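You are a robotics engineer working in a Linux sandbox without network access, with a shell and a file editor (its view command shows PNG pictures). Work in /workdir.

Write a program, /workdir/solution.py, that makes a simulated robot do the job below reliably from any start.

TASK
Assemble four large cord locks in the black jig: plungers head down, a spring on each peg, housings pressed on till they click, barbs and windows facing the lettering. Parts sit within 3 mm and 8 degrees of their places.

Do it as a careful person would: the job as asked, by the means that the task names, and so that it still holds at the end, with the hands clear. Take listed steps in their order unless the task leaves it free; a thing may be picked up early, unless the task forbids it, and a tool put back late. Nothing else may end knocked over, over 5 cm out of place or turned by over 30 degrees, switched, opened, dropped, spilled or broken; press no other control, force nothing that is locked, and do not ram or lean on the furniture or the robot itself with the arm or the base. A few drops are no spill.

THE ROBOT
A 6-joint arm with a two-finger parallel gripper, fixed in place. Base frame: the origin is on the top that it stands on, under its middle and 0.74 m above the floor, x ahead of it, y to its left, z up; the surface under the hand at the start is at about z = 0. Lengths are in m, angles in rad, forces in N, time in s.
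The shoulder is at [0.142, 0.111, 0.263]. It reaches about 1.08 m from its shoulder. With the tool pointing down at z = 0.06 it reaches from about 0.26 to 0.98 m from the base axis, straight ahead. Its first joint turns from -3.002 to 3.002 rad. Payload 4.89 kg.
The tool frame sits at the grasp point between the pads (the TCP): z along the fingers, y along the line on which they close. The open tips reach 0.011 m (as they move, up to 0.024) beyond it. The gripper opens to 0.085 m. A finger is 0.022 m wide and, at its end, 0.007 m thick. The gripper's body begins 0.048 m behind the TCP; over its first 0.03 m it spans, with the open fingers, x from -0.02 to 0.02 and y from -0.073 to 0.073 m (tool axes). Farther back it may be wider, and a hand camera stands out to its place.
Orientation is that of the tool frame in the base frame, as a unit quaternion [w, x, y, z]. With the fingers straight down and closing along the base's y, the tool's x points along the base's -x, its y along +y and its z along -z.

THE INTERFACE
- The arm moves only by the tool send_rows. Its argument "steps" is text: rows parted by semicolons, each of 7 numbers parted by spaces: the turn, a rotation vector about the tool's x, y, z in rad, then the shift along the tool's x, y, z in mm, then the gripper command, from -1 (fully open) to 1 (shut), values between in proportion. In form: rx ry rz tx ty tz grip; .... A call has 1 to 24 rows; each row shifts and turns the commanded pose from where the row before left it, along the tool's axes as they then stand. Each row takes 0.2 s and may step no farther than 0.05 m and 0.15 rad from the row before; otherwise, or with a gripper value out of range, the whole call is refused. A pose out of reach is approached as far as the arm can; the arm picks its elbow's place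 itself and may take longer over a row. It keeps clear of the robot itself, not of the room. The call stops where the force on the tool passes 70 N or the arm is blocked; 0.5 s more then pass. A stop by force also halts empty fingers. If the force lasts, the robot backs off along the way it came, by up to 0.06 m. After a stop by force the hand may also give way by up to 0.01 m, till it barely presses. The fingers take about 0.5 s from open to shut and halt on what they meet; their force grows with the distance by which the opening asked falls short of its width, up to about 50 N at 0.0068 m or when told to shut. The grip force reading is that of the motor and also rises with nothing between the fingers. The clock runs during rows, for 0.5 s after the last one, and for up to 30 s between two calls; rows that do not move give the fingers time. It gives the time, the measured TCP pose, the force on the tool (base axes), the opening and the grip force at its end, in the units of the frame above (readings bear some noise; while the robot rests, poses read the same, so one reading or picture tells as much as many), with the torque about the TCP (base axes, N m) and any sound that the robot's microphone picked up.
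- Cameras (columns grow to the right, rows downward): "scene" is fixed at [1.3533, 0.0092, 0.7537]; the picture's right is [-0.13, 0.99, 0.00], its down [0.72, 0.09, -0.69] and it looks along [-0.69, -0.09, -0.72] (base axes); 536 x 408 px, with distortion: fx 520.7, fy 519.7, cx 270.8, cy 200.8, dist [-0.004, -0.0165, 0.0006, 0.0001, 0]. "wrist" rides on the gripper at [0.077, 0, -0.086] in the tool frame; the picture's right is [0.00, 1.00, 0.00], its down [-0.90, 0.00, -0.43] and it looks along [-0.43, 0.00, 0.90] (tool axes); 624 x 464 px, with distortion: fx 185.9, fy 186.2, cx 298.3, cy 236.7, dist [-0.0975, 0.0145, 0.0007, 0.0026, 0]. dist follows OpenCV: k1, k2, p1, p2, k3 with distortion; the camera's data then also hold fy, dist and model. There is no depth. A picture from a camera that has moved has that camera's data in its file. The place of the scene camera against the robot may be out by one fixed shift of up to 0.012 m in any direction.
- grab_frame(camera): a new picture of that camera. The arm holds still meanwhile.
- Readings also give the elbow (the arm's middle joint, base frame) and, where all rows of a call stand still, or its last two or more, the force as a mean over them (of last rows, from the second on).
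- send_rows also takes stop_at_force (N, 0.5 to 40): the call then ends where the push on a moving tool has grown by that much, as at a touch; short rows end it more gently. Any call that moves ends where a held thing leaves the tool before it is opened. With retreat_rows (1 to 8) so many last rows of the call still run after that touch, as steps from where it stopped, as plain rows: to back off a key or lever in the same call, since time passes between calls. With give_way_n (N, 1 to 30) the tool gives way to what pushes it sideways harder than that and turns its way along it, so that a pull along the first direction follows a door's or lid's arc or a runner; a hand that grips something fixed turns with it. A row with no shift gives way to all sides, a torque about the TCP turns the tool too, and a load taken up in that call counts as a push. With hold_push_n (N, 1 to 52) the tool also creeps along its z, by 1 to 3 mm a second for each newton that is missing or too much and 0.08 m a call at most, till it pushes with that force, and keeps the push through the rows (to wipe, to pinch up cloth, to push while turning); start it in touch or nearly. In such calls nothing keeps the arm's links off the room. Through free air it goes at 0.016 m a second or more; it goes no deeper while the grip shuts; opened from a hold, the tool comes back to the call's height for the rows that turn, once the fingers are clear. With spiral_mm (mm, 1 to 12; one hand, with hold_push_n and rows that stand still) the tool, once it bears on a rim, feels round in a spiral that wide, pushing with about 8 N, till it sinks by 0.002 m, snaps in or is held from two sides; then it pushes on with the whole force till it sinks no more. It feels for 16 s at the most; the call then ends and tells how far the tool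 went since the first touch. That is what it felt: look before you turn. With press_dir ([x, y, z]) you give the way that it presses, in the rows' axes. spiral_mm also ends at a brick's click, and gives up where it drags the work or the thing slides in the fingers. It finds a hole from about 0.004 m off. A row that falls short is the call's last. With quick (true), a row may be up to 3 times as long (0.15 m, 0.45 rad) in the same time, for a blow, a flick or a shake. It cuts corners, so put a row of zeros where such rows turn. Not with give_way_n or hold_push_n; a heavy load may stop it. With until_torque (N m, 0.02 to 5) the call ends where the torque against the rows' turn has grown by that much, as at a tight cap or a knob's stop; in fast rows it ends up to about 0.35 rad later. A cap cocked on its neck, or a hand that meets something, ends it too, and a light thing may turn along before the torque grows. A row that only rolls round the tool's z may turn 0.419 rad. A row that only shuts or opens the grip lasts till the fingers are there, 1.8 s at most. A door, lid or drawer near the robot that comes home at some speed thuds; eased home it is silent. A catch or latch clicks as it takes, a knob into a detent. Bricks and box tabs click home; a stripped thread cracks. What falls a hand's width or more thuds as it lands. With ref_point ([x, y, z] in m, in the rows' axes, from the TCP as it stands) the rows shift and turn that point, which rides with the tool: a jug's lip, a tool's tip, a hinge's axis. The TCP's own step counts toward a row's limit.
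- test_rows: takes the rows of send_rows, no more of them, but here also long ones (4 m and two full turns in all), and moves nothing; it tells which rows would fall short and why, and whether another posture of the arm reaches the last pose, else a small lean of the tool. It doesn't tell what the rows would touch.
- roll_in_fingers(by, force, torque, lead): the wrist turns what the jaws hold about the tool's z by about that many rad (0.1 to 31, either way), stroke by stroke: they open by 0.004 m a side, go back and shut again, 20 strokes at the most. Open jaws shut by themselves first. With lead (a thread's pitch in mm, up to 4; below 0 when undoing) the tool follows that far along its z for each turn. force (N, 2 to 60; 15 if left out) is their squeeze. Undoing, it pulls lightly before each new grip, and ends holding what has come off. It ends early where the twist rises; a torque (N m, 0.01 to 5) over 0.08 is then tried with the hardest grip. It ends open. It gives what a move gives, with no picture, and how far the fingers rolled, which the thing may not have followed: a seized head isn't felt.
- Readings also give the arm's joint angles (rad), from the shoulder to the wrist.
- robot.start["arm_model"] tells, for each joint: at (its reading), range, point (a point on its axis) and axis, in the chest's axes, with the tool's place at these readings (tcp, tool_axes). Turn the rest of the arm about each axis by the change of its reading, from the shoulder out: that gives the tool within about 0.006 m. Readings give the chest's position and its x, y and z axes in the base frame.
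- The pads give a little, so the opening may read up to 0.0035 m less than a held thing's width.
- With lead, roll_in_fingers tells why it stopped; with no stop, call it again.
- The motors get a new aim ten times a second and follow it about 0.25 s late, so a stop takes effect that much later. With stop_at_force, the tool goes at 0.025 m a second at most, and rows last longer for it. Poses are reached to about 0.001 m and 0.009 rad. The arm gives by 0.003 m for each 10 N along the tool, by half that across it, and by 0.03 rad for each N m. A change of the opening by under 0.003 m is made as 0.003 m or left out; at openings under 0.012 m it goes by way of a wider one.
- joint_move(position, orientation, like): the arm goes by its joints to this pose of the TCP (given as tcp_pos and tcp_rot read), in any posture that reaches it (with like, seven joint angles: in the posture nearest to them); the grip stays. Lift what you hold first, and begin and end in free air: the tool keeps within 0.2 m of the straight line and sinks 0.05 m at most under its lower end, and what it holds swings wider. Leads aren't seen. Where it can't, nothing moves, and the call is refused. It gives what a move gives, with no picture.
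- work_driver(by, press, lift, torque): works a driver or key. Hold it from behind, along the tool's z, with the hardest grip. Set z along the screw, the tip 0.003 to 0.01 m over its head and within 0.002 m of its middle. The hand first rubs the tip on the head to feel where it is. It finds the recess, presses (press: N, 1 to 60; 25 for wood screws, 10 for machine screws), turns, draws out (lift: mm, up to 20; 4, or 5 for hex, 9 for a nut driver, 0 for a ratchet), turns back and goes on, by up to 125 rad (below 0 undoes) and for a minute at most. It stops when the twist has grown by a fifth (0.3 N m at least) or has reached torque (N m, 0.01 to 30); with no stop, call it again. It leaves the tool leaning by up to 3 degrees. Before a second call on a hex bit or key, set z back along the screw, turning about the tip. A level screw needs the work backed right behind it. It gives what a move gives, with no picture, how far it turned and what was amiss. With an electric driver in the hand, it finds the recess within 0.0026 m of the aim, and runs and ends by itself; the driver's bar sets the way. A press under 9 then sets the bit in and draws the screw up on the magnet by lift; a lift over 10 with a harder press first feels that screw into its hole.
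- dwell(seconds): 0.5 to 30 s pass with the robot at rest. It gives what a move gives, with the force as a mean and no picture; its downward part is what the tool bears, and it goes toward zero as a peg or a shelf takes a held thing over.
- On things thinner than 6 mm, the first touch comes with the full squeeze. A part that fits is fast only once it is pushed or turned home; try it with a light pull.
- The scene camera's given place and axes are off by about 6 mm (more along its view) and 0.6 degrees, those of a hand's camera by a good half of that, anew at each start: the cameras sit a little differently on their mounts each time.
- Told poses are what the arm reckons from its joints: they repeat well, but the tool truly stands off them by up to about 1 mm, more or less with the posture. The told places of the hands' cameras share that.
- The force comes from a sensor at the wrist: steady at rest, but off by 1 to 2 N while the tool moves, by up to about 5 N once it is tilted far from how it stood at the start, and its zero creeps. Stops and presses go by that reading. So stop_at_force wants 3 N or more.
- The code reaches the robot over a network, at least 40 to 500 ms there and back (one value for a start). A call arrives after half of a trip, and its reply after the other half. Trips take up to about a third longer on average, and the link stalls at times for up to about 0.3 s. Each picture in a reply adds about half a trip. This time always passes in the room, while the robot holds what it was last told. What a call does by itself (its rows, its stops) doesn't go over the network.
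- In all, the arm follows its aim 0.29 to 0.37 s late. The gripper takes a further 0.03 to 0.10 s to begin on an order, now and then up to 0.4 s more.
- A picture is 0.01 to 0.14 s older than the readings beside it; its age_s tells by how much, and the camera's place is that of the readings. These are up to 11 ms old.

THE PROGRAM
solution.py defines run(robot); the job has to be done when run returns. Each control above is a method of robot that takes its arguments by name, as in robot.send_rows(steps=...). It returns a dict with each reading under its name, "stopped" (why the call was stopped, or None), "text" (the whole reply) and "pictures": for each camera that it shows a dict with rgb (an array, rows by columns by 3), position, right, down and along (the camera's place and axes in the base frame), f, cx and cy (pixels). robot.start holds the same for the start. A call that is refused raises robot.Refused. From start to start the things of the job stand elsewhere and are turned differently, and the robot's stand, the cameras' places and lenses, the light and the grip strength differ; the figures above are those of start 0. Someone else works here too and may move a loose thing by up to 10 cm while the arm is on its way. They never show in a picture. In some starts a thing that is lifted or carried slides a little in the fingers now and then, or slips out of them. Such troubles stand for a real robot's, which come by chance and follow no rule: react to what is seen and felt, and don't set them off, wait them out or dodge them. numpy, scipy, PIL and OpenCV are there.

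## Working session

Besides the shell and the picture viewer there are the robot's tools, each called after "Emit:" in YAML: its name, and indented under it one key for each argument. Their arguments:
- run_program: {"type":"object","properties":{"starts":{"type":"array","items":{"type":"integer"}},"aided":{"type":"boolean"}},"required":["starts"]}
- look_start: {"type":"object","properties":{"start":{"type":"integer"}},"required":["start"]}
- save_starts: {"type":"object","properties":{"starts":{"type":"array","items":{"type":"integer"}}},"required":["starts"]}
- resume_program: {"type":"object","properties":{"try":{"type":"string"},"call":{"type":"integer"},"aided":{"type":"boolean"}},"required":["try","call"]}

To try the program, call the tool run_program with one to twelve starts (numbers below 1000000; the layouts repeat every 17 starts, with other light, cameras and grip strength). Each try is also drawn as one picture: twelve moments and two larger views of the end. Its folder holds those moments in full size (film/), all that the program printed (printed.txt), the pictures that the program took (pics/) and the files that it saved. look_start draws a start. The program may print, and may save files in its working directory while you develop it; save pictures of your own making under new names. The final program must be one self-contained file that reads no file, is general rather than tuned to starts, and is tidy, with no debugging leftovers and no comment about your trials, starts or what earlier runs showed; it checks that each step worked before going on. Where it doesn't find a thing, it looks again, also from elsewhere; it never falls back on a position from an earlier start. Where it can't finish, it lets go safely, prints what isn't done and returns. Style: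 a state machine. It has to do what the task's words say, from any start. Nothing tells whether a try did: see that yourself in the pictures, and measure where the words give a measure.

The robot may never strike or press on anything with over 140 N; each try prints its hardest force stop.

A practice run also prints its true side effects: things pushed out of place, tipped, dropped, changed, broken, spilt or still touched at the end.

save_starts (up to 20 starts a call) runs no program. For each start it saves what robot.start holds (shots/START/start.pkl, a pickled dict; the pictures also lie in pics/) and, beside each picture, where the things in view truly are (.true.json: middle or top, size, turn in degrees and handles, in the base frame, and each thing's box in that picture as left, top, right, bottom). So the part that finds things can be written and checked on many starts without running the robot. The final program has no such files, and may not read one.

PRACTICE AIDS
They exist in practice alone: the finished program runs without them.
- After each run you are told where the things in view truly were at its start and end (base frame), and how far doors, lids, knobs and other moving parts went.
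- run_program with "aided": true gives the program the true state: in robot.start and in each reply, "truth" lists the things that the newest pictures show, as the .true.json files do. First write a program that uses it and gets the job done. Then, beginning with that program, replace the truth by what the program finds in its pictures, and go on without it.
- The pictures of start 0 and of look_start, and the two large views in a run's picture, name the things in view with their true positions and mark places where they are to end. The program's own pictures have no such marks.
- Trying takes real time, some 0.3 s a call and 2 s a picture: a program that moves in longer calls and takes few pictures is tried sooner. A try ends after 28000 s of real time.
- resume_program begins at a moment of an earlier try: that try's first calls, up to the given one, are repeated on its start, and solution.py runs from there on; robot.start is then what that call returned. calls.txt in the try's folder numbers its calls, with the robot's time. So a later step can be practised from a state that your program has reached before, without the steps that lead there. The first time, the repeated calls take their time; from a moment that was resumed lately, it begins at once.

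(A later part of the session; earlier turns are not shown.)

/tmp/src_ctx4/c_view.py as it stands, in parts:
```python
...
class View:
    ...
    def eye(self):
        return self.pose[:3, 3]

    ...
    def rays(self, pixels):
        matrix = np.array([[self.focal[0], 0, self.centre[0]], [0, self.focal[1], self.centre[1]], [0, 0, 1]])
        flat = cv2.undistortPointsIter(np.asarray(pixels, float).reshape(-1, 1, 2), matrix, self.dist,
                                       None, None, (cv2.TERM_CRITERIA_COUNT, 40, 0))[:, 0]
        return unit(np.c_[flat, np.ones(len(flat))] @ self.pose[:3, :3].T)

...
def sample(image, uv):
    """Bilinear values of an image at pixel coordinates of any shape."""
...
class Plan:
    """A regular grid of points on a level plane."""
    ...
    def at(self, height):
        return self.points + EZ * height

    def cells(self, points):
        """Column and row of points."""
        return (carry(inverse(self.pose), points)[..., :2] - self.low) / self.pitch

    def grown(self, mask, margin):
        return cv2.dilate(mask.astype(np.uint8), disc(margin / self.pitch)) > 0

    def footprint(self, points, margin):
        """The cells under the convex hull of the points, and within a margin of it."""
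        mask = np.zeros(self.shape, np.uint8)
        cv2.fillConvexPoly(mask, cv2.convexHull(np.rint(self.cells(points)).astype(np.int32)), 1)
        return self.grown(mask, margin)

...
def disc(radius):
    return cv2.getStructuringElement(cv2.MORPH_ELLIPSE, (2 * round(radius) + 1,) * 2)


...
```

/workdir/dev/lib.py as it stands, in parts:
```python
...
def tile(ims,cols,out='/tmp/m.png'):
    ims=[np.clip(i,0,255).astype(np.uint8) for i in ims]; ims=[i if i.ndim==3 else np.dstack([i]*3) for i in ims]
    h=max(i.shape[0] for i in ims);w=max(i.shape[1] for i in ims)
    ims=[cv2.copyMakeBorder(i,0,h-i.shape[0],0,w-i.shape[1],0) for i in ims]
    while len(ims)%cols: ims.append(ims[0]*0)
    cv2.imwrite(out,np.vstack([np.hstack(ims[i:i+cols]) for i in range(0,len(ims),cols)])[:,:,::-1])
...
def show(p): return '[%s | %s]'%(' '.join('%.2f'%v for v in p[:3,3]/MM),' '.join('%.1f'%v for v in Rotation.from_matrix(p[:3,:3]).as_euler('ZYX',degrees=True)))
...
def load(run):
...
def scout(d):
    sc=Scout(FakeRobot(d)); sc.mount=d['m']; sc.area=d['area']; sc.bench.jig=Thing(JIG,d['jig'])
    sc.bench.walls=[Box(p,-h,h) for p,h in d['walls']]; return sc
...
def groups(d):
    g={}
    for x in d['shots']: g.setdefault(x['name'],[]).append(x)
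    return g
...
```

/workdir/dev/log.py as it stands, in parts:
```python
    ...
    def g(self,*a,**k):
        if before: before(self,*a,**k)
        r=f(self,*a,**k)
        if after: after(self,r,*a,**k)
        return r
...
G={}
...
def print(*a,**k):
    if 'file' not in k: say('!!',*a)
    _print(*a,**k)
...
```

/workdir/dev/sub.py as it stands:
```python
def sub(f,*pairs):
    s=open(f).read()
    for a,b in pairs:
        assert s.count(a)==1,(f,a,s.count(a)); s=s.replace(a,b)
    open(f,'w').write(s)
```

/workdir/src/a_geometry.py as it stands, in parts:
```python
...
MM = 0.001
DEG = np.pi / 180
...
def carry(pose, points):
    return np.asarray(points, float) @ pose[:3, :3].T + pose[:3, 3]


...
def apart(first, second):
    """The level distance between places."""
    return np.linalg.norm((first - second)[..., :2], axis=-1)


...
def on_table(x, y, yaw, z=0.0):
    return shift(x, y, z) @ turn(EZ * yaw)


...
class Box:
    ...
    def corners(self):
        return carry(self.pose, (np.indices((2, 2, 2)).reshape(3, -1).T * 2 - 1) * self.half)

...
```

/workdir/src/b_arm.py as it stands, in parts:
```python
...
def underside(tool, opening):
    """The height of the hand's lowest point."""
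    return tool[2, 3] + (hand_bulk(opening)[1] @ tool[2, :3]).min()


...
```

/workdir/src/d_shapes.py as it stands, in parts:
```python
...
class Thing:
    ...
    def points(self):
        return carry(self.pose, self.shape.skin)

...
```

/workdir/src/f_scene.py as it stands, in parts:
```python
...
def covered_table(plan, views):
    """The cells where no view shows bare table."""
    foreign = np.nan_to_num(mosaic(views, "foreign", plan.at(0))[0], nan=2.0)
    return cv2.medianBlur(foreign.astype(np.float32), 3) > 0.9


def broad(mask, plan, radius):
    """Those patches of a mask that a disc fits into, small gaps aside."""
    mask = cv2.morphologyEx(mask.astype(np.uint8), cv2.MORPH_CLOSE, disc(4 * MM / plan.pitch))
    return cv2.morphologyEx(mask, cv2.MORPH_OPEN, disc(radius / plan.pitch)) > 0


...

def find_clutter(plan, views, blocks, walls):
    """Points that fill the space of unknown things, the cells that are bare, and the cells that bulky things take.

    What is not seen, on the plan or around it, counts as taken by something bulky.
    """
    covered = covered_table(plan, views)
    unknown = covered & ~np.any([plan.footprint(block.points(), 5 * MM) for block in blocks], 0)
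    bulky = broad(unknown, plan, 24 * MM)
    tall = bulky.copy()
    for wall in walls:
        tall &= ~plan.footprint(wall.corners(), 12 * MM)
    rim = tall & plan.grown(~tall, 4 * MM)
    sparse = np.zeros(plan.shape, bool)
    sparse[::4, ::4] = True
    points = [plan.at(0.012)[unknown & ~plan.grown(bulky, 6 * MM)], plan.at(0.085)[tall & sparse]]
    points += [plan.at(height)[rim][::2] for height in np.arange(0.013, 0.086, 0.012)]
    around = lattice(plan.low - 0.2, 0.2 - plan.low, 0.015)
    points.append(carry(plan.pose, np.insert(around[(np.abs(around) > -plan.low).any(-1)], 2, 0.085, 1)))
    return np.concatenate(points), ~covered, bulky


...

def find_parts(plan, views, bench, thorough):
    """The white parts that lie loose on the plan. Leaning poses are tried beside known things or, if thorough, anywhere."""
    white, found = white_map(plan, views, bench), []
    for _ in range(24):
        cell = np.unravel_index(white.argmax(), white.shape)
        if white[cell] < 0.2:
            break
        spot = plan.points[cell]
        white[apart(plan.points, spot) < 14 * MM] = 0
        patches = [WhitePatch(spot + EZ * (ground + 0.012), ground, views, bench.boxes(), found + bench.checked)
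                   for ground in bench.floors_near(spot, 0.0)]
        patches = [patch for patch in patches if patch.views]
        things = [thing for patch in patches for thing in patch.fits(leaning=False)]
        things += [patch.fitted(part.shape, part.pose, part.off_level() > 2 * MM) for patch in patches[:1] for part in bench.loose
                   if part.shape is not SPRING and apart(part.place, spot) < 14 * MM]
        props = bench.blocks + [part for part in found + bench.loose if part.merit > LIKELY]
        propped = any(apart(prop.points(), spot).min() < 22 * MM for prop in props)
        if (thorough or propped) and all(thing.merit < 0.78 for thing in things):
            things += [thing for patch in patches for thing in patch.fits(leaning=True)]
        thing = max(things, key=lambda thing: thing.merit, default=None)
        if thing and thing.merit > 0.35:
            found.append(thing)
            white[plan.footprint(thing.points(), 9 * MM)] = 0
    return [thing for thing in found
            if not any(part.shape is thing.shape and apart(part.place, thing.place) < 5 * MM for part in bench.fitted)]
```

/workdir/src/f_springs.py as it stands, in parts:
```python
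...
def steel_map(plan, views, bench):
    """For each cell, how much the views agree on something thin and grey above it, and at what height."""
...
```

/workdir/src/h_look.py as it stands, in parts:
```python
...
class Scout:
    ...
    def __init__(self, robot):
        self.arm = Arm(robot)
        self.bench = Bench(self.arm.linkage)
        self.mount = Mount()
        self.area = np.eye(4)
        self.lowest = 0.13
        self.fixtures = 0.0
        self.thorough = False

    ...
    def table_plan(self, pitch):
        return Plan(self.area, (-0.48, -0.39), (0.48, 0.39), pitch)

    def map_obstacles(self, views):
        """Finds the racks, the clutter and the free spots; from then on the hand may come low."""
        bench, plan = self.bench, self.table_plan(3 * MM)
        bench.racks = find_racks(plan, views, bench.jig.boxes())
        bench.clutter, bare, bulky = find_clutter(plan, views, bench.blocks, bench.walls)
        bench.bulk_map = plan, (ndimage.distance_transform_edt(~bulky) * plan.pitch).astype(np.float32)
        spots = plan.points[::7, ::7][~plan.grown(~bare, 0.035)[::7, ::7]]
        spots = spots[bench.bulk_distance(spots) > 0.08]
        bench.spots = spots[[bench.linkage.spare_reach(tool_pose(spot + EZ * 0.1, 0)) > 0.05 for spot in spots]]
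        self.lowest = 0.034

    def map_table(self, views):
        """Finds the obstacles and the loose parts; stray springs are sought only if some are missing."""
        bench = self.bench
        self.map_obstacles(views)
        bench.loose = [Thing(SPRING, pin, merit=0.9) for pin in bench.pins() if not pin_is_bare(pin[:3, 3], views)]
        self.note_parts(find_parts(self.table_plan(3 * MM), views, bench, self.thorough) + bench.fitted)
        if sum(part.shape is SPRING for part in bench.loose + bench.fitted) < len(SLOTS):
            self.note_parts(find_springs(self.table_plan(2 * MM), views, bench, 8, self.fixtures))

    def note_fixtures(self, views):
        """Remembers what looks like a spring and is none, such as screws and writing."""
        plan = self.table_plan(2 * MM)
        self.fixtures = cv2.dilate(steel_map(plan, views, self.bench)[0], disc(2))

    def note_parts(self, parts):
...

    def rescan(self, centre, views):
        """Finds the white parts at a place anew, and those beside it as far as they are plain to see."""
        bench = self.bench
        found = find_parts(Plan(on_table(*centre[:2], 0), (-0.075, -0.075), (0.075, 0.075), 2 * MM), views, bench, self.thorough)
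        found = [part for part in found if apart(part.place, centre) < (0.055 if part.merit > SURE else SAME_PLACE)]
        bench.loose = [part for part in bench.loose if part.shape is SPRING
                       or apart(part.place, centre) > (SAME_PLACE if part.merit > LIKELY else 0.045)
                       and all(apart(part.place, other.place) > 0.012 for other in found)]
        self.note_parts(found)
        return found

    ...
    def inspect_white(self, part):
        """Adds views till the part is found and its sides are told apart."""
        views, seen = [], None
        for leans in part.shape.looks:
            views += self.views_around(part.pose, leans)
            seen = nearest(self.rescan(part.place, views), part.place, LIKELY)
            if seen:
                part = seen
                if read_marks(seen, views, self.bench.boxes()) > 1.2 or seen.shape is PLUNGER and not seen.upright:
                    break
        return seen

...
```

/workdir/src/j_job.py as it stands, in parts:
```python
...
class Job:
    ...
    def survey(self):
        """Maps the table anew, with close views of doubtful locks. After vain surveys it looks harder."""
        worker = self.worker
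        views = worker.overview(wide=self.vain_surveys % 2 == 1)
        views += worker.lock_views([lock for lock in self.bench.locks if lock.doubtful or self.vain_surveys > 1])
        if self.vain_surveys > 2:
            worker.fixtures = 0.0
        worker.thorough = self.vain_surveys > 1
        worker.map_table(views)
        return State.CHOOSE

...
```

View /workdir/runs/028_start59/film.png

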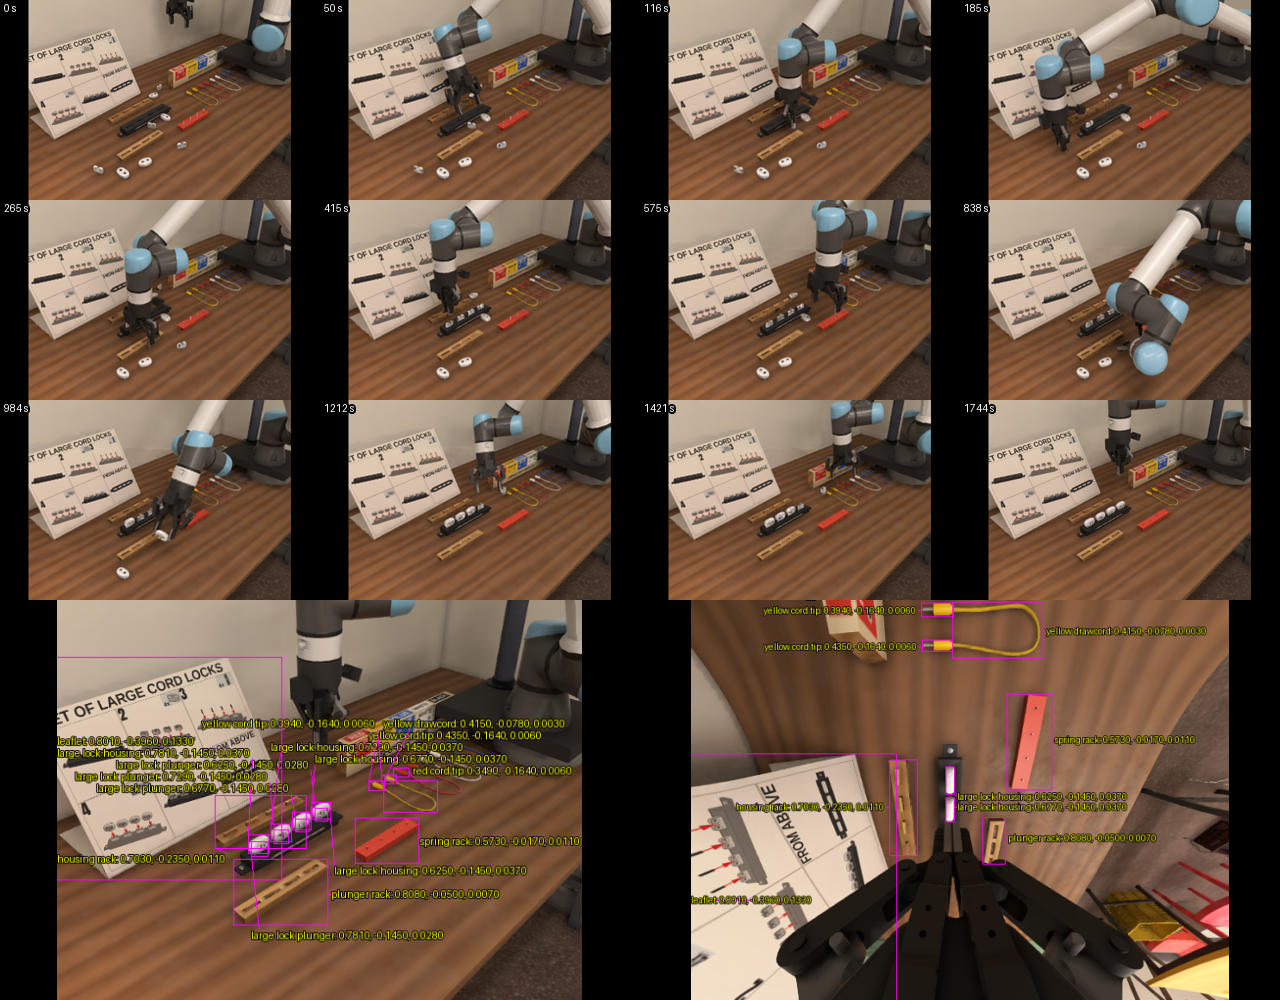

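```bash
cd /workdir && sed -n '700,712p' runs/028_start59/calls.txt | cut -c1-600; ls runs/028_start59 runs/028_start59/film; cat dev/lib.py
```

```text
700 1307.6 s grab_frame
701 1311.2 s send_rows
702 1311.3 s grab_frame
703 1317.1 s send_rows
704 1320.2 s send_rows
705 1320.3 s grab_frame
706 1324.8 s send_rows
707 1324.9 s grab_frame
708 1328.3 s send_rows
709 1329.5 s send_rows
710 1330.6 s send_rows
711 1336.2 s send_rows
712 1337.2 s send_rows
runs/028_start59:
calls.txt
data.pkl
film
film.png
log.txt
pics
printed.txt
solution.py

runs/028_start59/film:
00_0s.png
01_50s.png
02_116s.png
03_185s.png
04_265s.png
05_415s.png
06_575s.png
07_838s.png
08_984s.png
09_1212s.png
10_1421s.png
11_1744s.png
import glob,pickle,json,sys,time
for f in sorted(glob.glob('/workdir/src/*.py')): exec(compile(open(f).read(),f,'exec'))
def loadpic(f):
    d=json.load(open(f[:-4]+'.json')); d={k:(np.array(v) if isinstance(v,list) else v) for k,v in d.items()}
    d['rgb']=cv2.imread(f)[:,:,::-1].copy(); return d
def tile(ims,cols,out='/tmp/m.png'):
    ims=[np.clip(i,0,255).astype(np.uint8) for i in ims]; ims=[i if i.ndim==3 else np.dstack([i]*3) for i in ims]
    h=max(i.shape[0] for i in ims);w=max(i.shape[1] for i in ims)
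    ims=[cv2.copyMakeBorder(i,0,h-i.shape[0],0,w-i.shape[1],0) for i in ims]
    while len(ims)%cols: ims.append(ims[0]*0)
    cv2.imwrite(out,np.vstack([np.hstack(ims[i:i+cols]) for i in range(0,len(ims),cols)])[:,:,::-1])
np.set_printoptions(precision=2,suppress=True,linewidth=160)
def he0():
    m=Mount(); x=np.load('/workdir/dev/he0.npy'); m.correct(np.r_[x[3:],x[:3]]); return m
def pv(f,m,op=0.085): return View(pickle.load(open(f,'rb'))['pictures']['wrist'],m,op)
def overlay(view,items,size=300,pad=8,boxes=(),center=None,gamma=1):
    E=[find_edges(view,s,p,0.0015,boxes) for s,p in items]
    uv=np.vstack([view.project(e.points) for e in E]) if center is None else view.project(center)
    if len(uv)==0: return np.zeros((size,size,3),np.uint8)
    lo=np.clip(uv.min(0)-pad,0,None);hi=np.minimum(uv.max(0)+pad,view.rgb.shape[1::-1]);sc=size/max((hi-lo).max(),1)
    M=np.array([[sc,0,-lo[0]*sc],[0,sc,-lo[1]*sc]])
    im=cv2.warpAffine((255*(view.rgb/255)**gamma).astype(np.uint8),M,tuple(np.maximum(((hi-lo)*sc).astype(int),1).tolist()),flags=cv2.INTER_CUBIC)
    for e in E:
        for p,q,w in zip(view.project(e.points),view.project(e.points+e.offset[:,None]*e.outward),e.weight):
            a=tuple(((p-lo)*sc).round().astype(int).tolist());b=tuple(((q-lo)*sc).round().astype(int).tolist())
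            if w>.2: cv2.line(im,a,b,(255,0,255),1)
            cv2.circle(im,a,1,(0,255,0) if w>.2 else (255,0,0),-1)
    return im
def show(p): return '[%s | %s]'%(' '.join('%.2f'%v for v in p[:3,3]/MM),' '.join('%.1f'%v for v in Rotation.from_matrix(p[:3,:3]).as_euler('ZYX',degrees=True)))
STARTS=(0,1,3,6,9,11,13,14,15)
def dataset(s):
    d=pickle.load(open(f'/workdir/runs/008_start{s}/data.pkl','rb')); m=Mount()
    return d,m,{x['name']:View(x['pic'],m,0.085) for x in d['shots']}
def shots(run):
    return {x['name']:x for x in pickle.load(open(glob.glob(f'/workdir/runs/{run}*/data.pkl')[0],'rb'))}
def crop(x,c=(298,290),r=70,sc=4):
    im=x['pic']['rgb'] if isinstance(x,dict) else x
    im=np.asarray(im)[max(c[1]-r,0):c[1]+r,max(c[0]-r,0):c[0]+r]
    return cv2.resize(im,None,fx=sc,fy=sc,interpolation=cv2.INTER_CUBIC)
def drawbox(im,view,box,sc=1,col=(0,255,0),off=(0,0)):
    import itertools
    C=np.array(list(itertools.product((-1,1),repeat=3)))
    for a in C:
        for b in C:
            if np.abs(a-b).sum()==2 and tuple(a)<tuple(b):
                uv=view.project(carry(box.pose,np.linspace(a,b,12)*box.half)); uv=uv[uv[:,0]>-900]
                if len(uv)>1: cv2.polylines(im,[(((uv-off)+.5)*sc).astype(np.int32)],False,col,1)
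def truthparts(d):
    out=[]
    for t in d['truth']:
        if t['name']=='large lock plunger' and t['tilt']==0: out.append((PLUNGER,on_table(*t['centre'][:2],t['yaw']*DEG,.01075)))
        if t['name']=='large lock housing' and t['tilt']==90 and t['centre'][2]<.0075: out.append((HOUSING,on_table(*t['centre'][:2],t['yaw']*DEG,.007)@turn(EX*np.pi/2)))
    return out
def calibrated(s):
    import os
    d,m,V=dataset(s); f=f'/workdir/dev/cal{s}.pkl'
    if os.path.exists(f): m.offset,jig=pickle.load(open(f,'rb')); return d,m,V,jig
    cv=[V[k] for k in ('c0','c1','c2','c3','c4','c5')]
    plan=Plan(d['jig'],(-.17,-.08),(.17,.08),2*MM)
    sc,p=find_block(JIG,plan,cv[:3],heading(d['jig'])+np.arange(-8,9,2)*DEG)
    things=[[JIG,p,spread_of(10,.2,.05,5)]]
    calibrate(m,things,cv+[V['s1'],V['s2']],(8,6,4,3,2,1.5,1.5,1,1))
    things+=[[sh,p,spread_of(3,.2,1,5)] for sh,p in truthparts(d)]
    calibrate(m,things,list(V.values()),(3,2,1.5,1,1,1))
    pickle.dump((m.offset,things[0][1]),open(f,'wb')); return d,m,V,things[0][1]
def load(run):
    d=pickle.load(open(glob.glob(f'/workdir/runs/{run}/data.pkl')[0],'rb')); m=Mount(); m.offset=d['mount']
    if glob.glob(f'/workdir/runs/{run}/cal.pkl'): m.offset,d['jig']=pickle.load(open(f'/workdir/runs/{run}/cal.pkl','rb'))
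    for x in d['shots']: x['view']=View(x['pic'],m,x['read']['gripper_width'])
    d['m']=m; T={}
    for x in d['shots']:
        if x['name'] in('high','over','jig'):
            for t in x['truth'] or []: T[(t['name'],tuple(t['centre']))]=t
    d['truth']=list(T.values()); return d
def vs(d,*names): return [x['view'] for x in d['shots'] if x['name'] in names]
class FakeRobot:
    def __init__(s,d): s.start=d['start']
def scout(d):
    sc=Scout(FakeRobot(d)); sc.mount=d['m']; sc.area=d['area']; sc.bench.jig=Thing(JIG,d['jig'])
    sc.bench.walls=[Box(p,-h,h) for p,h in d['walls']]; return sc
def judge(th,truth):
    T=[t for t in truth if t['name'] in('large lock plunger','large lock housing')]
    t=min(T,key=lambda t:np.linalg.norm(th.place-t['centre'])); c=carry(th.pose,[0,0,.0016 if th.shape is PLUNGER else 0])
    tilt=np.degrees(np.arccos(np.clip(th.pose[2,2],-1,1)))
    ok=th.shape.name in t['name'] and np.linalg.norm(c-t['centre'])<.0025 and min(abs(tilt-t['tilt']),abs(180-tilt-t['tilt']) if th.shape is HOUSING else 99)<7
    return ok,'%s %.2f(%.2f) d%s tilt %.0f/%d %s'%(th.shape.name[0].upper(),th.merit,th.agreement,np.round((c-t['centre'])/MM,1),tilt,t['tilt'],t['name'][11]),np.linalg.norm(c-t['centre'])
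def vcrop(v,c,r=.03,size=200,gain=1):
    uv=v.project(np.array([c,c+v.pose[:3,0]*r])); k=np.linalg.norm(uv[1]-uv[0]); sc=size/2/k
    M=np.array([[sc,0,size/2-uv[0,0]*sc],[0,sc,size/2-uv[0,1]*sc]]); return cv2.warpAffine(v.rgb*gain,M,(size,size),flags=cv2.INTER_CUBIC)
def groups(d):
    g={}
    for x in d['shots']: g.setdefault(x['name'],[]).append(x)
    return g
def springs_of(d):
    T={}
    for x in d['shots']:
        if x['name']=='after':
            for t in x['truth']:
                if t['name']=='large lock spring': T[tuple(np.round(t['centre'],2))]=t
    return list(T.values())
```

```bash
cd /workdir && cat > /tmp/a.py <<'E'
exec(open('dev/lib.py').read())
d=load('028_start59'); G=groups(d)
print([(k,len(v)) for k,v in G.items()][-22:])
for x in d['shots']:
    if 690<x['call']<712: print(x['name'],x['call'],show(x['view'].tool),'eye',x['view'].eye/MM,'under %.0f'%(underside(x['view'].tool,.085)/MM))
sv=[k for k in G if k.startswith('survey66')][0]
sc=scout(d); views=[x['view'] for x in G[sv]]
sc.map_obstacles(views); b=sc.bench
im=np.full((700,900,3),255,np.uint8)
def px(p): return (int((p[0]-.1)*1000),int((.15-p[1])*1000))
for p in b.clutter: cv2.circle(im,px(p),1,(255,0,0) if p[2]>.06 else (0,160,0),-1)
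for bl in b.blocks:
    for p in bl.points()[::5]: cv2.circle(im,px(p),1,(0,0,0),-1)
for x in d['shots']:
    if 697<x['call']<712:
        t=x['view'].tool
        cv2.line(im,px(t[:3,3]),px(x['view'].eye),(0,0,255),2); cv2.circle(im,px(t[:3,3]),4,(0,0,255),-1); cv2.putText(im,str(x['call']),px(t[:3,3]),0,.4,(0,0,0))
cv2.circle(im,px((.445,-.182)),5,(255,0,255),-1)
ims=[im]+[x['view'].rgb for x in d['shots'] if 697<x['call']<712][-3:]
tile(ims,2)
E
python /tmp/a.py
```

```text
[('move515', 1), ('inspect538', 3), ('fit545', 1), ('check561', 3), ('inspect577', 5), ('move588', 1), ('inspect608', 3), ('fit616', 1), ('check635', 3), ('inspect651', 5), ('survey662', 15), ('inspect697', 4), ('survey710', 15), ('inspect746', 5), ('survey761', 20), ('inspect802', 5), ('move812', 1), ('inspect828', 3), ('move836', 1), ('inspect859', 3), ('fit867', 1), ('check887', 3)]
survey662 693 [1046.54 -63.87 160.04 | 0.4 -24.6 180.0] eye [1080.65  -61.01  268.56] under 145
survey662 697 [1016.00 142.91 159.18 | -29.8 -25.1 179.9] eye [1046.27  128.75  267.95] under 144
inspect697 700 [428.40 -96.53 45.77 | -147.5 0.1 180.0] eye [ 365.33 -139.77  130.03] under 34
inspect697 702 [530.88 -224.96 58.91 | 152.7 11.8 -179.8] eye [ 448.16 -184.79  125.93] under 45
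inspect697 705 [430.67 -173.94 91.37 | -27.5 38.0 179.8] eye [ 531.4  -223.09  111.02] under 76
inspect697 707 [460.26 -249.90 65.79 | 2.6 25.2 179.9] eye [ 564.93 -242.38  109.8 ] under 51
```

View /tmp/m.png

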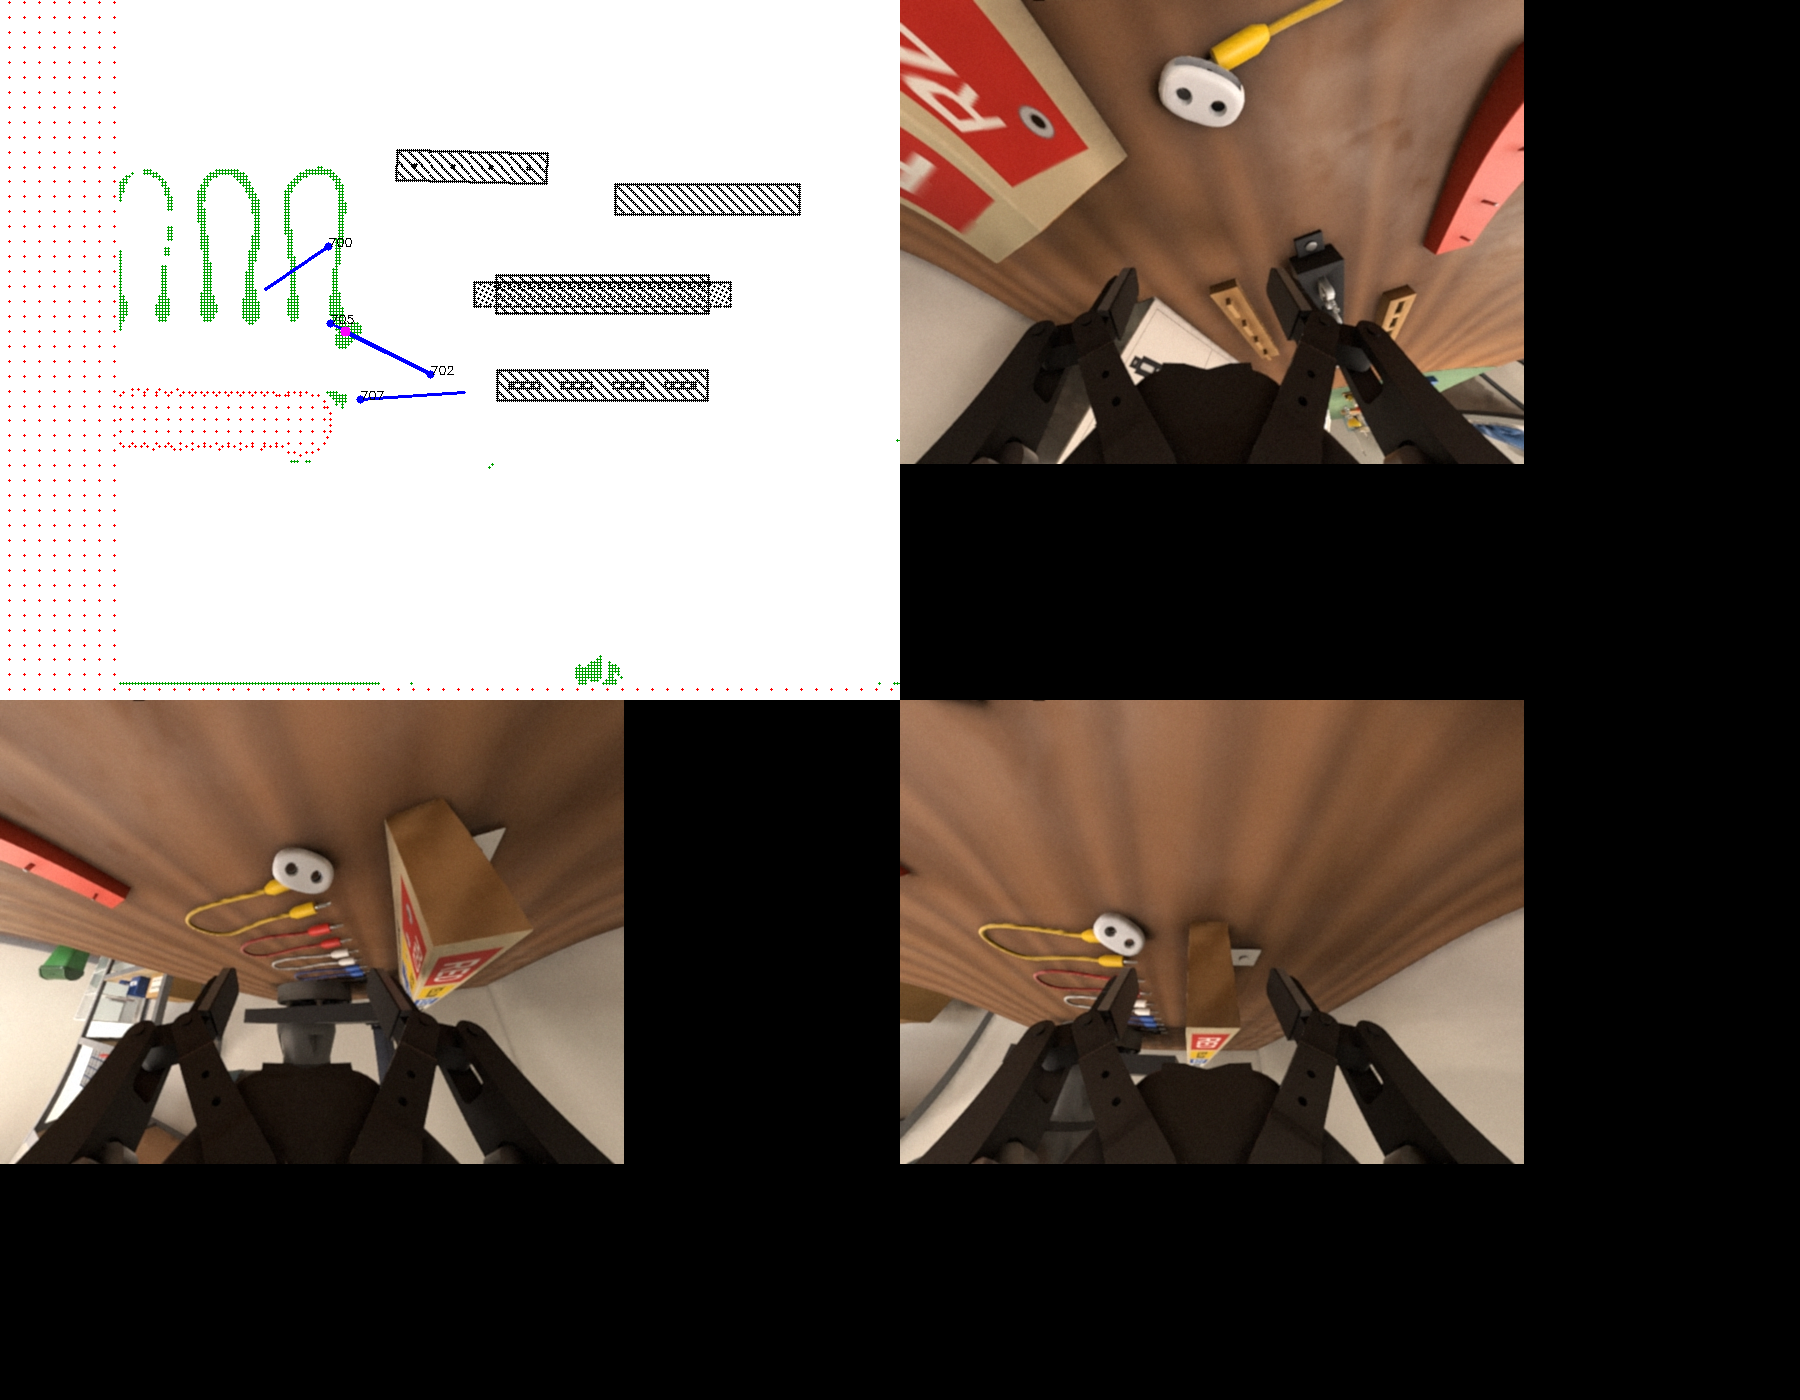

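```bash
cd /workdir && cat > /tmp/a.py <<'E'
exec(open('dev/lib.py').read())
d=load('028_start59'); V={x['call']:x['view'] for x in d['shots']}
def tri(obs):
    A=np.zeros((3,3));b=np.zeros(3)
    for c,p in obs:
        r=V[c].rays([p])[0]; M=np.eye(3)-np.outer(r,r); A+=M;b+=M@V[c].eye
    return np.linalg.solve(A,b)/MM
print('top corner near', tri([(705,(434,247)),(707,(288,330))]))
print('top corner far', tri([(705,(531,231)),(707,(340,328))]))
print('foot near', tri([(705,(385,119)),(707,(291,227))]))
print('foot far', tri([(705,(440,100)),(707,(326,223))]))
E
python /tmp/a.py; ls runs | tr '\n' ' '; cat dev/t_first.py
```

```text
top corner near [ 449.92 -241.26   84.49]
top corner far [ 450.38 -272.01   84.23]
foot near [ 458.81 -240.33   12.3 ]
foot far [ 449.47 -271.72   -0.88]
002_start1 003_start0 004_start0 005_start0 006_start0 007_start0 008_start0 008_start1 008_start11 008_start13 008_start14 008_start15 008_start3 008_start6 008_start9 009_start0 010_start0 011_start0 012_start0 013_start0 014_start0 015_start0 016_start0 017_start0 017_start20 018_start3 019_start11 019_start13 019_start3 019_start6 019_start7 019_start9 020_start0 021_start1 021_start13 021_start6 021_start9 022_start2 022_start4 022_start5 023_start1 023_start13 023_start6 024_start37 024_start41 024_start43 024_start45 024_start48 024_start49 025_start48 025_start49 025_start53 025_start55 025_start56 025_start59 026_start59 027_start59 028_start49 028_start53 028_start59 exec(open('/workdir/dev/lib.py').read())
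for run in sys.argv[1:]:
    d=load(run); g=groups(d); sc=scout(d); b=sc.bench
    k=[k for k in g if k.startswith('calibrate')][0]
    A=[x['view'] for x in g[k]]; V=A[:-7]
    T=list({(t['name'],tuple(t['centre'])):t for x in g[k] for t in x['truth'] or []}.values())
    t0=time.process_time(); sc.map_table(V); t0=time.process_time()-t0
    good=[];bad=[]
    for p in b.loose:
        if p.shape is SPRING: continue
        ok,txt,dist=judge(p,T)
        if ok: good.append('%s%.2f'%(p.shape.name[0],p.merit))
        else: bad.append(txt if dist<.015 else '%s%.2f@%.2f'%(p.shape.name[0],p.merit,apart(p.place,b.jig.place)))
    print(run[4:],'%.0fs'%t0,len(good),' '.join(sorted(good)),'|| ',' ; '.join(bad))
    del d,g,A,V
```

```bash
cd /workdir && cat > dev/t_box.py <<'E'
exec(open('/workdir/dev/lib.py').read())
ims=[]
for run in sys.argv[1:]:
    d=load(run); g=groups(d); sc=scout(d); b=sc.bench
    k=[k for k in g if k.startswith('calibrate')][0]
    V=[x['view'] for x in g[k]][:-7]
    T=list({(t['name'],tuple(t['centre'])):t for x in g[k] for t in x['truth'] or []}.values())
    tips=sorted([t for t in T if t['name']=='yellow cord tip'],key=lambda t:apart(np.array(t['centre']),b.jig.place))
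    P=on_table(*tips[0]['centre'][:2],(tips[0]['yaw']+180)*DEG)
    sc.map_obstacles(V); plan=sc.table_plan(3*MM)
    cov=covered_table(plan,V)
    out=Plan(P,(-.33,-.2),(.11,.03),1*MM)
    im=np.dstack([255-60*sample(cov.astype(np.float32),plan.cells(out.points))]*3).astype(np.uint8).copy()
    for p,c in zip(b.clutter,out.cells(b.clutter)): cv2.circle(im,tuple(int(v) for v in c),1,(255,0,0) if p[2]>.06 else (0,160,0),-1)
    cv2.polylines(im,[out.cells(carry(P,np.array([(15,-77,0),(15,-108,0),(-330,-108,0),(-330,-77,0)])*MM)).astype(np.int32)],True,(0,0,255),1)
    for t in T:
        if 'lock' in t['name']: cv2.circle(im,tuple(int(v) for v in out.cells(np.array(t['centre']))),8,(255,0,255),2)
    im=im[::-1].copy(); cv2.putText(im,run[4:],(5,15),0,.5,(0,0,0)); ims.append(im)
    del d,g,V
tile(ims,3)
E
python dev/t_box.py 023_start1 023_start13 023_start6 024_start37 024_start41 024_start43 024_start45 025_start48 025_start55 025_start56 028_start49 028_start53 028_start59 021_start9 020_start0
```

```text
(no output)
```

View /tmp/m.png

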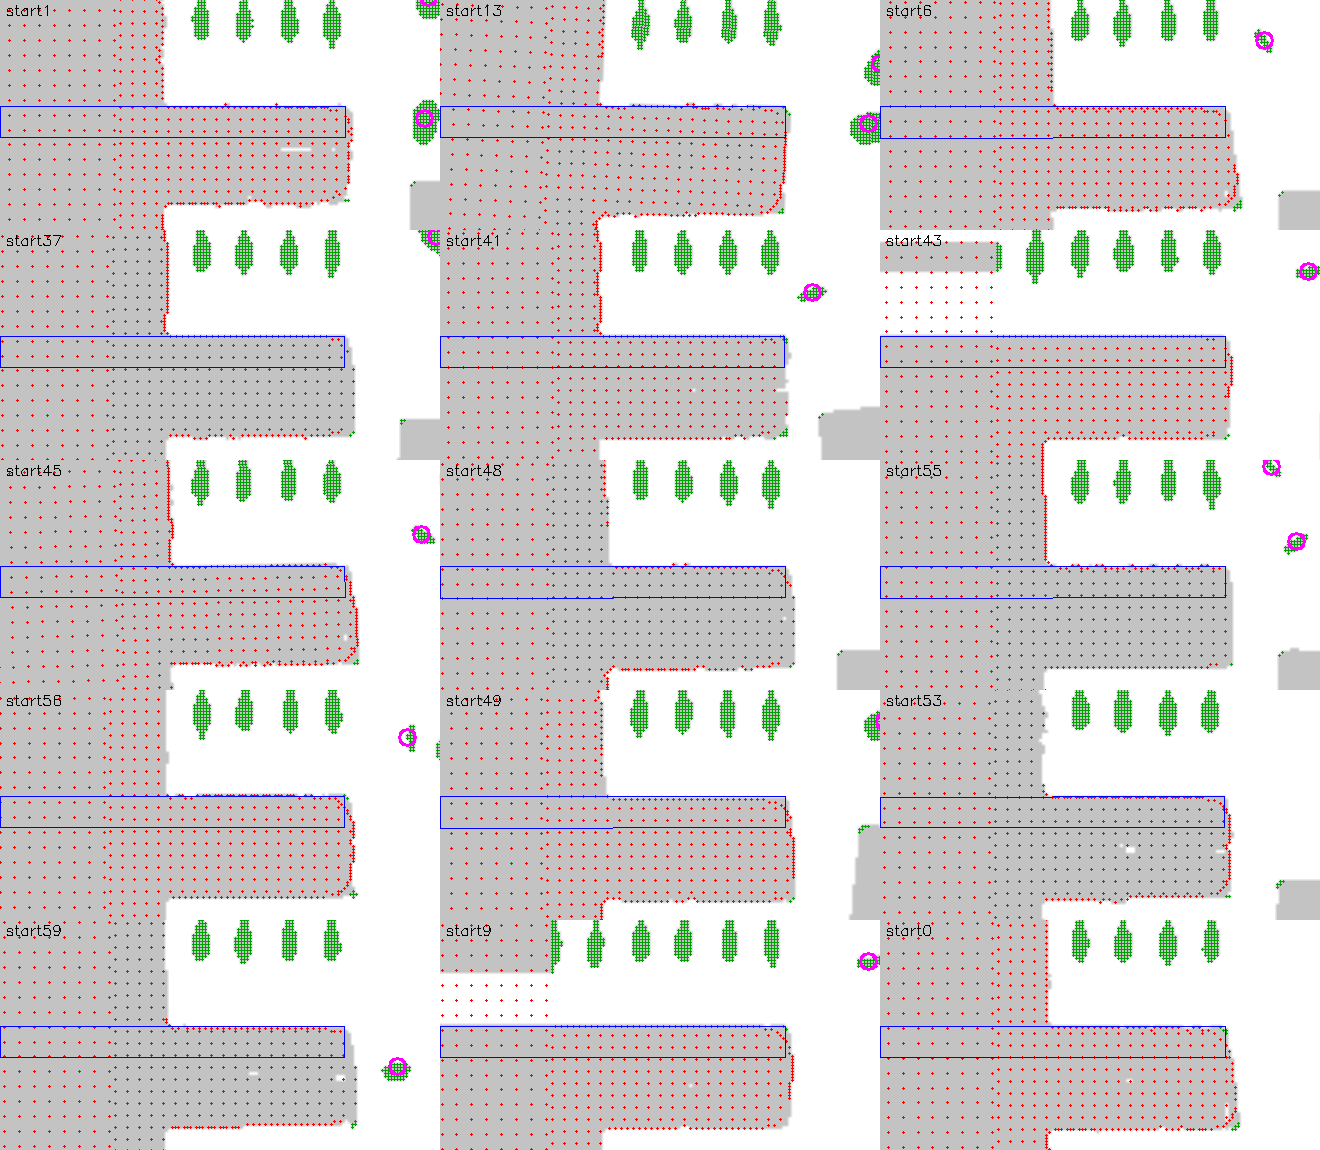

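```bash
cd /workdir && cat > /tmp/e.py <<'E'
exec(open('dev/sub.py').read())
sub('src/f_scene.py',
('''def find_clutter(plan, views, blocks, walls):
    """Points that fill the space of unknown things, the cells that are bare, and the cells that bulky things take.

    What is not seen, on the plan or around it, counts as taken by something bulky.
    """
    covered = covered_table(plan, views)
    unknown = covered & ~np.any([plan.footprint(block.points(), 5 * MM) for block in blocks], 0)
    bulky = broad(unknown, plan, 24 * MM)
    tall = bulky.copy()
''','''def find_clutter(plan, views, blocks, walls, known_bulk):
    """Points that fill the space of unknown things, the cells that are bare, and the cells that bulky things take.

    What is not seen, on the plan or around it, counts as taken by something bulky.
    """
    covered = covered_table(plan, views) | known_bulk
    unknown = covered & ~np.any([plan.footprint(block.points(), 5 * MM) for block in blocks], 0)
    bulky = plan.grown(broad(unknown, plan, 24 * MM), 12 * MM) & unknown | known_bulk
    tall = plan.grown(bulky, 6 * MM)
'''),
('''plan.footprint(wall.corners(), 12 * MM)
    rim = tall & plan.grown(~tall, 4 * MM)
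''','''plan.footprint(wall.corners(), 18 * MM)
    rim = tall & plan.grown(~tall, 4 * MM)
'''),
('''[plan.at(height)[rim][::2] for height in np.arange(0.013, 0.086, 0.012)]''','''[plan.at(height)[rim] for height in np.arange(0.013, 0.086, 0.018)]'''))
sub('src/h_look.py',
('''        self.fixtures = 0.0
        self.thorough''','''        self.fixtures, self.fixed_bulk = 0.0, False
        self.thorough'''),
('''find_clutter(plan, views, bench.blocks, bench.walls)''','''find_clutter(plan, views, bench.blocks, bench.walls, self.fixed_bulk)'''),
('''        """Remembers what looks like a spring and is none, such as screws and writing."""
        plan = self.table_plan(2 * MM)
        self.fixtures = cv2.dilate(steel_map(plan, views, self.bench)[0], disc(2))
''','''        """Remembers the bulky things, and what looks like a spring and is none, such as screws and writing."""
        self.fixed_bulk = self.bench.bulk_map[1] == 0
        self.fixtures = cv2.dilate(steel_map(self.table_plan(2 * MM), views, self.bench)[0], disc(2))
'''),
('''    def rescan(self, centre, views):''','''    def rescan(self, centre, views, thorough):'''),
('''views, bench, self.thorough)
        found = [part''','''views, bench, thorough)
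        found = [part'''),
('''self.rescan(part.place, views), part.place''','''self.rescan(part.place, views, self.thorough or len(views) > 3), part.place'''))
sub('src/j_job.py',
('''            worker.fixtures = 0.0
''','''            worker.fixtures = 0.0
        if self.vain_surveys > 3:
            worker.fixed_bulk = False
'''))
E
python /tmp/e.py && grep -n "insp NONE" runs/024_start43/log.txt runs/025_start59/log.txt | head -30; cat > /tmp/a.py <<'E'
exec(open('/workdir/dev/lib.py').read())
import re
for run in ('024_start43','028_start59'):
    d=load(run); g=groups(d); sc=scout(d); b=sc.bench
    k=[k for k in g if k.startswith('calibrate')][0]
    sc.map_table([x['view'] for x in g[k]][:-7]); b.loose=[]
    for l in open(f'runs/{run}/log.txt'):
        m=re.match(r'\s*(\d+).*insp NONE for (plunger|housing) \[(\S+) (\S+)',l)
        if m:
            c=int(m[1]); name=[x['name'] for x in d['shots'] if x['call']<=c][-1]; V=[x['view'] for x in g[name]]
            p=np.array([float(m[3]),float(m[4]),0])*MM
            for th in (False,True):
                b.loose=[]; t=time.process_time(); F=sc.rescan(p,V,th)
                print(run,name,len(V),p/MM,th,[(f.shape.name,round(f.merit,2),(f.place/MM).round()) for f in F],'%.0fs'%(time.process_time()-t))
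    del d,g
E
python /tmp/a.py
```

```text
runs/024_start43/log.txt:37: 150  318 insp NONE for plunger [65.0 -308.3 2.7 | -88.3 0.0 90.0] 0.41
runs/024_start43/log.txt:39: 169  395 insp NONE for plunger [113.6 -309.2 9.3 | 85.9 -11.8 18.8] 0.52
runs/024_start43/log.txt:41: 186  456 insp NONE for plunger [113.9 -273.3 10.8 | 85.1 0.1 0.2] 0.41
runs/024_start43/log.txt:43: 200  500 insp NONE for plunger [116.9 -246.8 10.4 | -98.8 3.0 0.7] 0.41
runs/024_start43/log.txt:50: 215  547 insp NONE for plunger [29.9 -317.7 10.5 | 73.5 -14.7 21.5] 0.41
runs/024_start43/log.txt:58: 229  597 insp NONE for plunger [-6.0 -317.9 14.3 | -120.0 28.3 141.0] 0.46
runs/024_start43/log.txt:74: 257  706 insp NONE for plunger [-14.9 -306.3 5.4 | 98.6 14.3 55.4] 0.48
runs/024_start43/log.txt:91: 285  782 insp NONE for plunger [-11.5 -279.4 9.0 | 100.9 22.3 27.2] 0.55
runs/024_start43/log.txt:99: 299  812 insp NONE for plunger [-99.6 -306.7 9.0 | -65.6 -23.5 120.8] 0.53
runs/024_start43/log.txt:104: 313  858 insp NONE for plunger [74.6 -301.9 11.7 | -82.9 -12.2 168.3] 0.56
runs/024_start43/log.txt:111: 327  904 insp NONE for plunger [30.8 -273.3 13.3 | 85.3 2.4 16.4] 0.38
runs/024_start43/log.txt:118: 341  949 insp NONE for plunger [30.6 -302.3 10.6 | 95.0 1.8 20.0] 0.40
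runs/024_start43/log.txt:125: 355 1003 insp NONE for plunger [74.4 -322.6 15.8 | 123.3 77.3 42.8] 0.45
runs/024_start43/log.txt:128: 369 1060 insp NONE for plunger [74.5 -274.7 16.1 | 105.2 32.7 16.0] 0.42
runs/025_start59/log.txt:51: 254  491 insp NONE for plunger [302.2 260.4 10.8 | 115.8 -0.0 -0.2] 0.44
runs/025_start59/log.txt:56: 305  602 insp NONE for plunger [699.0 -144.0 45.9 | -162.8 -39.2 156.8] 0.43
runs/025_start59/log.txt:57: 323  657 insp NONE for plunger [265.5 -161.3 10.6 | 85.9 0.1 -0.3] 0.43
runs/025_start59/log.txt:58: 337  691 insp NONE for plunger [270.3 -80.9 10.8 | 80.5 -0.0 0.9] 0.35
runs/025_start59/log.txt:61: 388  820 insp NONE for plunger [400.0 -515.6 13.9 | 64.1 -28.4 102.7] 0.69
runs/025_start59/log.txt:62: 399  871 insp NONE for plunger [465.7 -518.0 12.5 | 40.0 -21.4 113.2] 0.52
runs/025_start59/log.txt:63: 416  914 insp NONE for plunger [302.9 261.1 17.4 | -67.0 -56.4 3.2] 0.59
runs/025_start59/log.txt:66: 492 1117 insp NONE for plunger [267.8 -118.7 17.3 | -91.3 -29.8 167.2] 0.45
runs/025_start59/log.txt:73: 577 1352 insp NONE for plunger [273.3 -65.6 17.5 | -76.4 -50.9 163.9] 0.47
runs/025_start59/log.txt:74: 593 1407 insp NONE for plunger [266.9 -142.6 16.4 | -136.1 75.7 120.5] 0.39
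runs/025_start59/log.txt:75: 608 1473 insp NONE for plunger [233.0 -520.8 13.0 | -115.9 34.5 75.0] 0.48
runs/025_start59/log.txt:81: 671 1590 insp NONE for plunger [1005.9 -462.5 2.6 | -83.0 0.1 90.0] 0.36
runs/025_start59/log.txt:88: 749 1816 insp NONE for plunger [268.0 -114.9 15.8 | -93.0 -24.0 168.9] 0.48
runs/025_start59/log.txt:89: 763 1865 insp NONE for plunger [273.4 -63.2 16.4 | -74.6 -45.6 165.7] 0.41
runs/025_start59/log.txt:90: 763 1865 insp NONE for plunger [1005.9 -462.4 2.6 | -85.7 0.1 90.0] 0.37
runs/025_start59/log.txt:91: 775 1912 insp NONE for plunger [228.2 -521.4 12.7 | -138.1 26.9 63.4] 0.50
024_start43 inspect136 7 [  65.  -308.3    0. ] False [] 0s
024_start43 inspect136 7 [  65.  -308.3    0. ] True [] 0s
024_start43 inspect150 7 [ 113.6 -309.2    0. ] False [] 1s
024_start43 inspect150 7 [ 113.6 -309.2    0. ] True [] 1s
024_start43 inspect169 7 [ 113.9 -273.3    0. ] False [] 1s
024_start43 inspect169 7 [ 113.9 -273.3    0. ] True [] 1s
024_start43 inspect186 7 [ 116.9 -246.8    0. ] False [] 0s
024_start43 inspect186 7 [ 116.9 -246.8    0. ] True [] 0s
024_start43 inspect200 7 [  29.9 -317.7    0. ] False [] 0s
024_start43 inspect200 7 [  29.9 -317.7    0. ] True [] 0s
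024_start43 inspect215 7 [  -6.  -317.9    0. ] False [] 0s
024_start43 inspect215 7 [  -6.  -317.9    0. ] True [] 0s
024_start43 clear243 7 [ -14.9 -306.3    0. ] False [] 0s
024_start43 clear243 7 [ -14.9 -306.3    0. ] True [] 0s
024_start43 inspect271 7 [ -11.5 -279.4    0. ] False [] 0s
024_start43 inspect271 7 [ -11.5 -279.4    0. ] True [] 0s
024_start43 inspect285 7 [ -99.6 -306.7    0. ] False [] 0s
024_start43 inspect285 7 [ -99.6 -306.7    0. ] True [] 0s
024_start43 inspect299 7 [  74.6 -301.9    0. ] False [] 0s
024_start43 inspect299 7 [  74.6 -301.9    0. ] True [] 0s
024_start43 inspect313 7 [  30.8 -273.3    0. ] False [] 0s
024_start43 inspect313 7 [  30.8 -273.3    0. ] True [] 0s
024_start43 inspect327 7 [  30.6 -302.3    0. ] False [] 0s
024_start43 inspect327 7 [  30.6 -302.3    0. ] True [] 0s
024_start43 inspect341 7 [  74.4 -322.6    0. ] False [] 0s
024_start43 inspect341 7 [  74.4 -322.6    0. ] True [] 0s
024_start43 inspect355 7 [  74.5 -274.7    0. ] False [] 0s
024_start43 inspect355 7 [  74.5 -274.7    0. ] True [] 0s
028_start59 inspect651 5 [ 447.2 -185.1    0. ] False [('housing', np.float32(0.37), array([ 447., -179.,    6.]))] 1s
028_start59 inspect651 5 [ 447.2 -185.1    0. ] True [('housing', np.float32(0.85), array([ 445., -182.,   12.]))] 2s
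028_start59 inspect746 5 [ 446.7 -183.2    0. ] False [('housing', np.float32(0.35), array([ 448., -184.,    7.]))] 1s
028_start59 inspect746 5 [ 446.7 -183.2    0. ] True [('housing', np.float32(0.81), array([ 445., -182.,   12.]))] 2s
```

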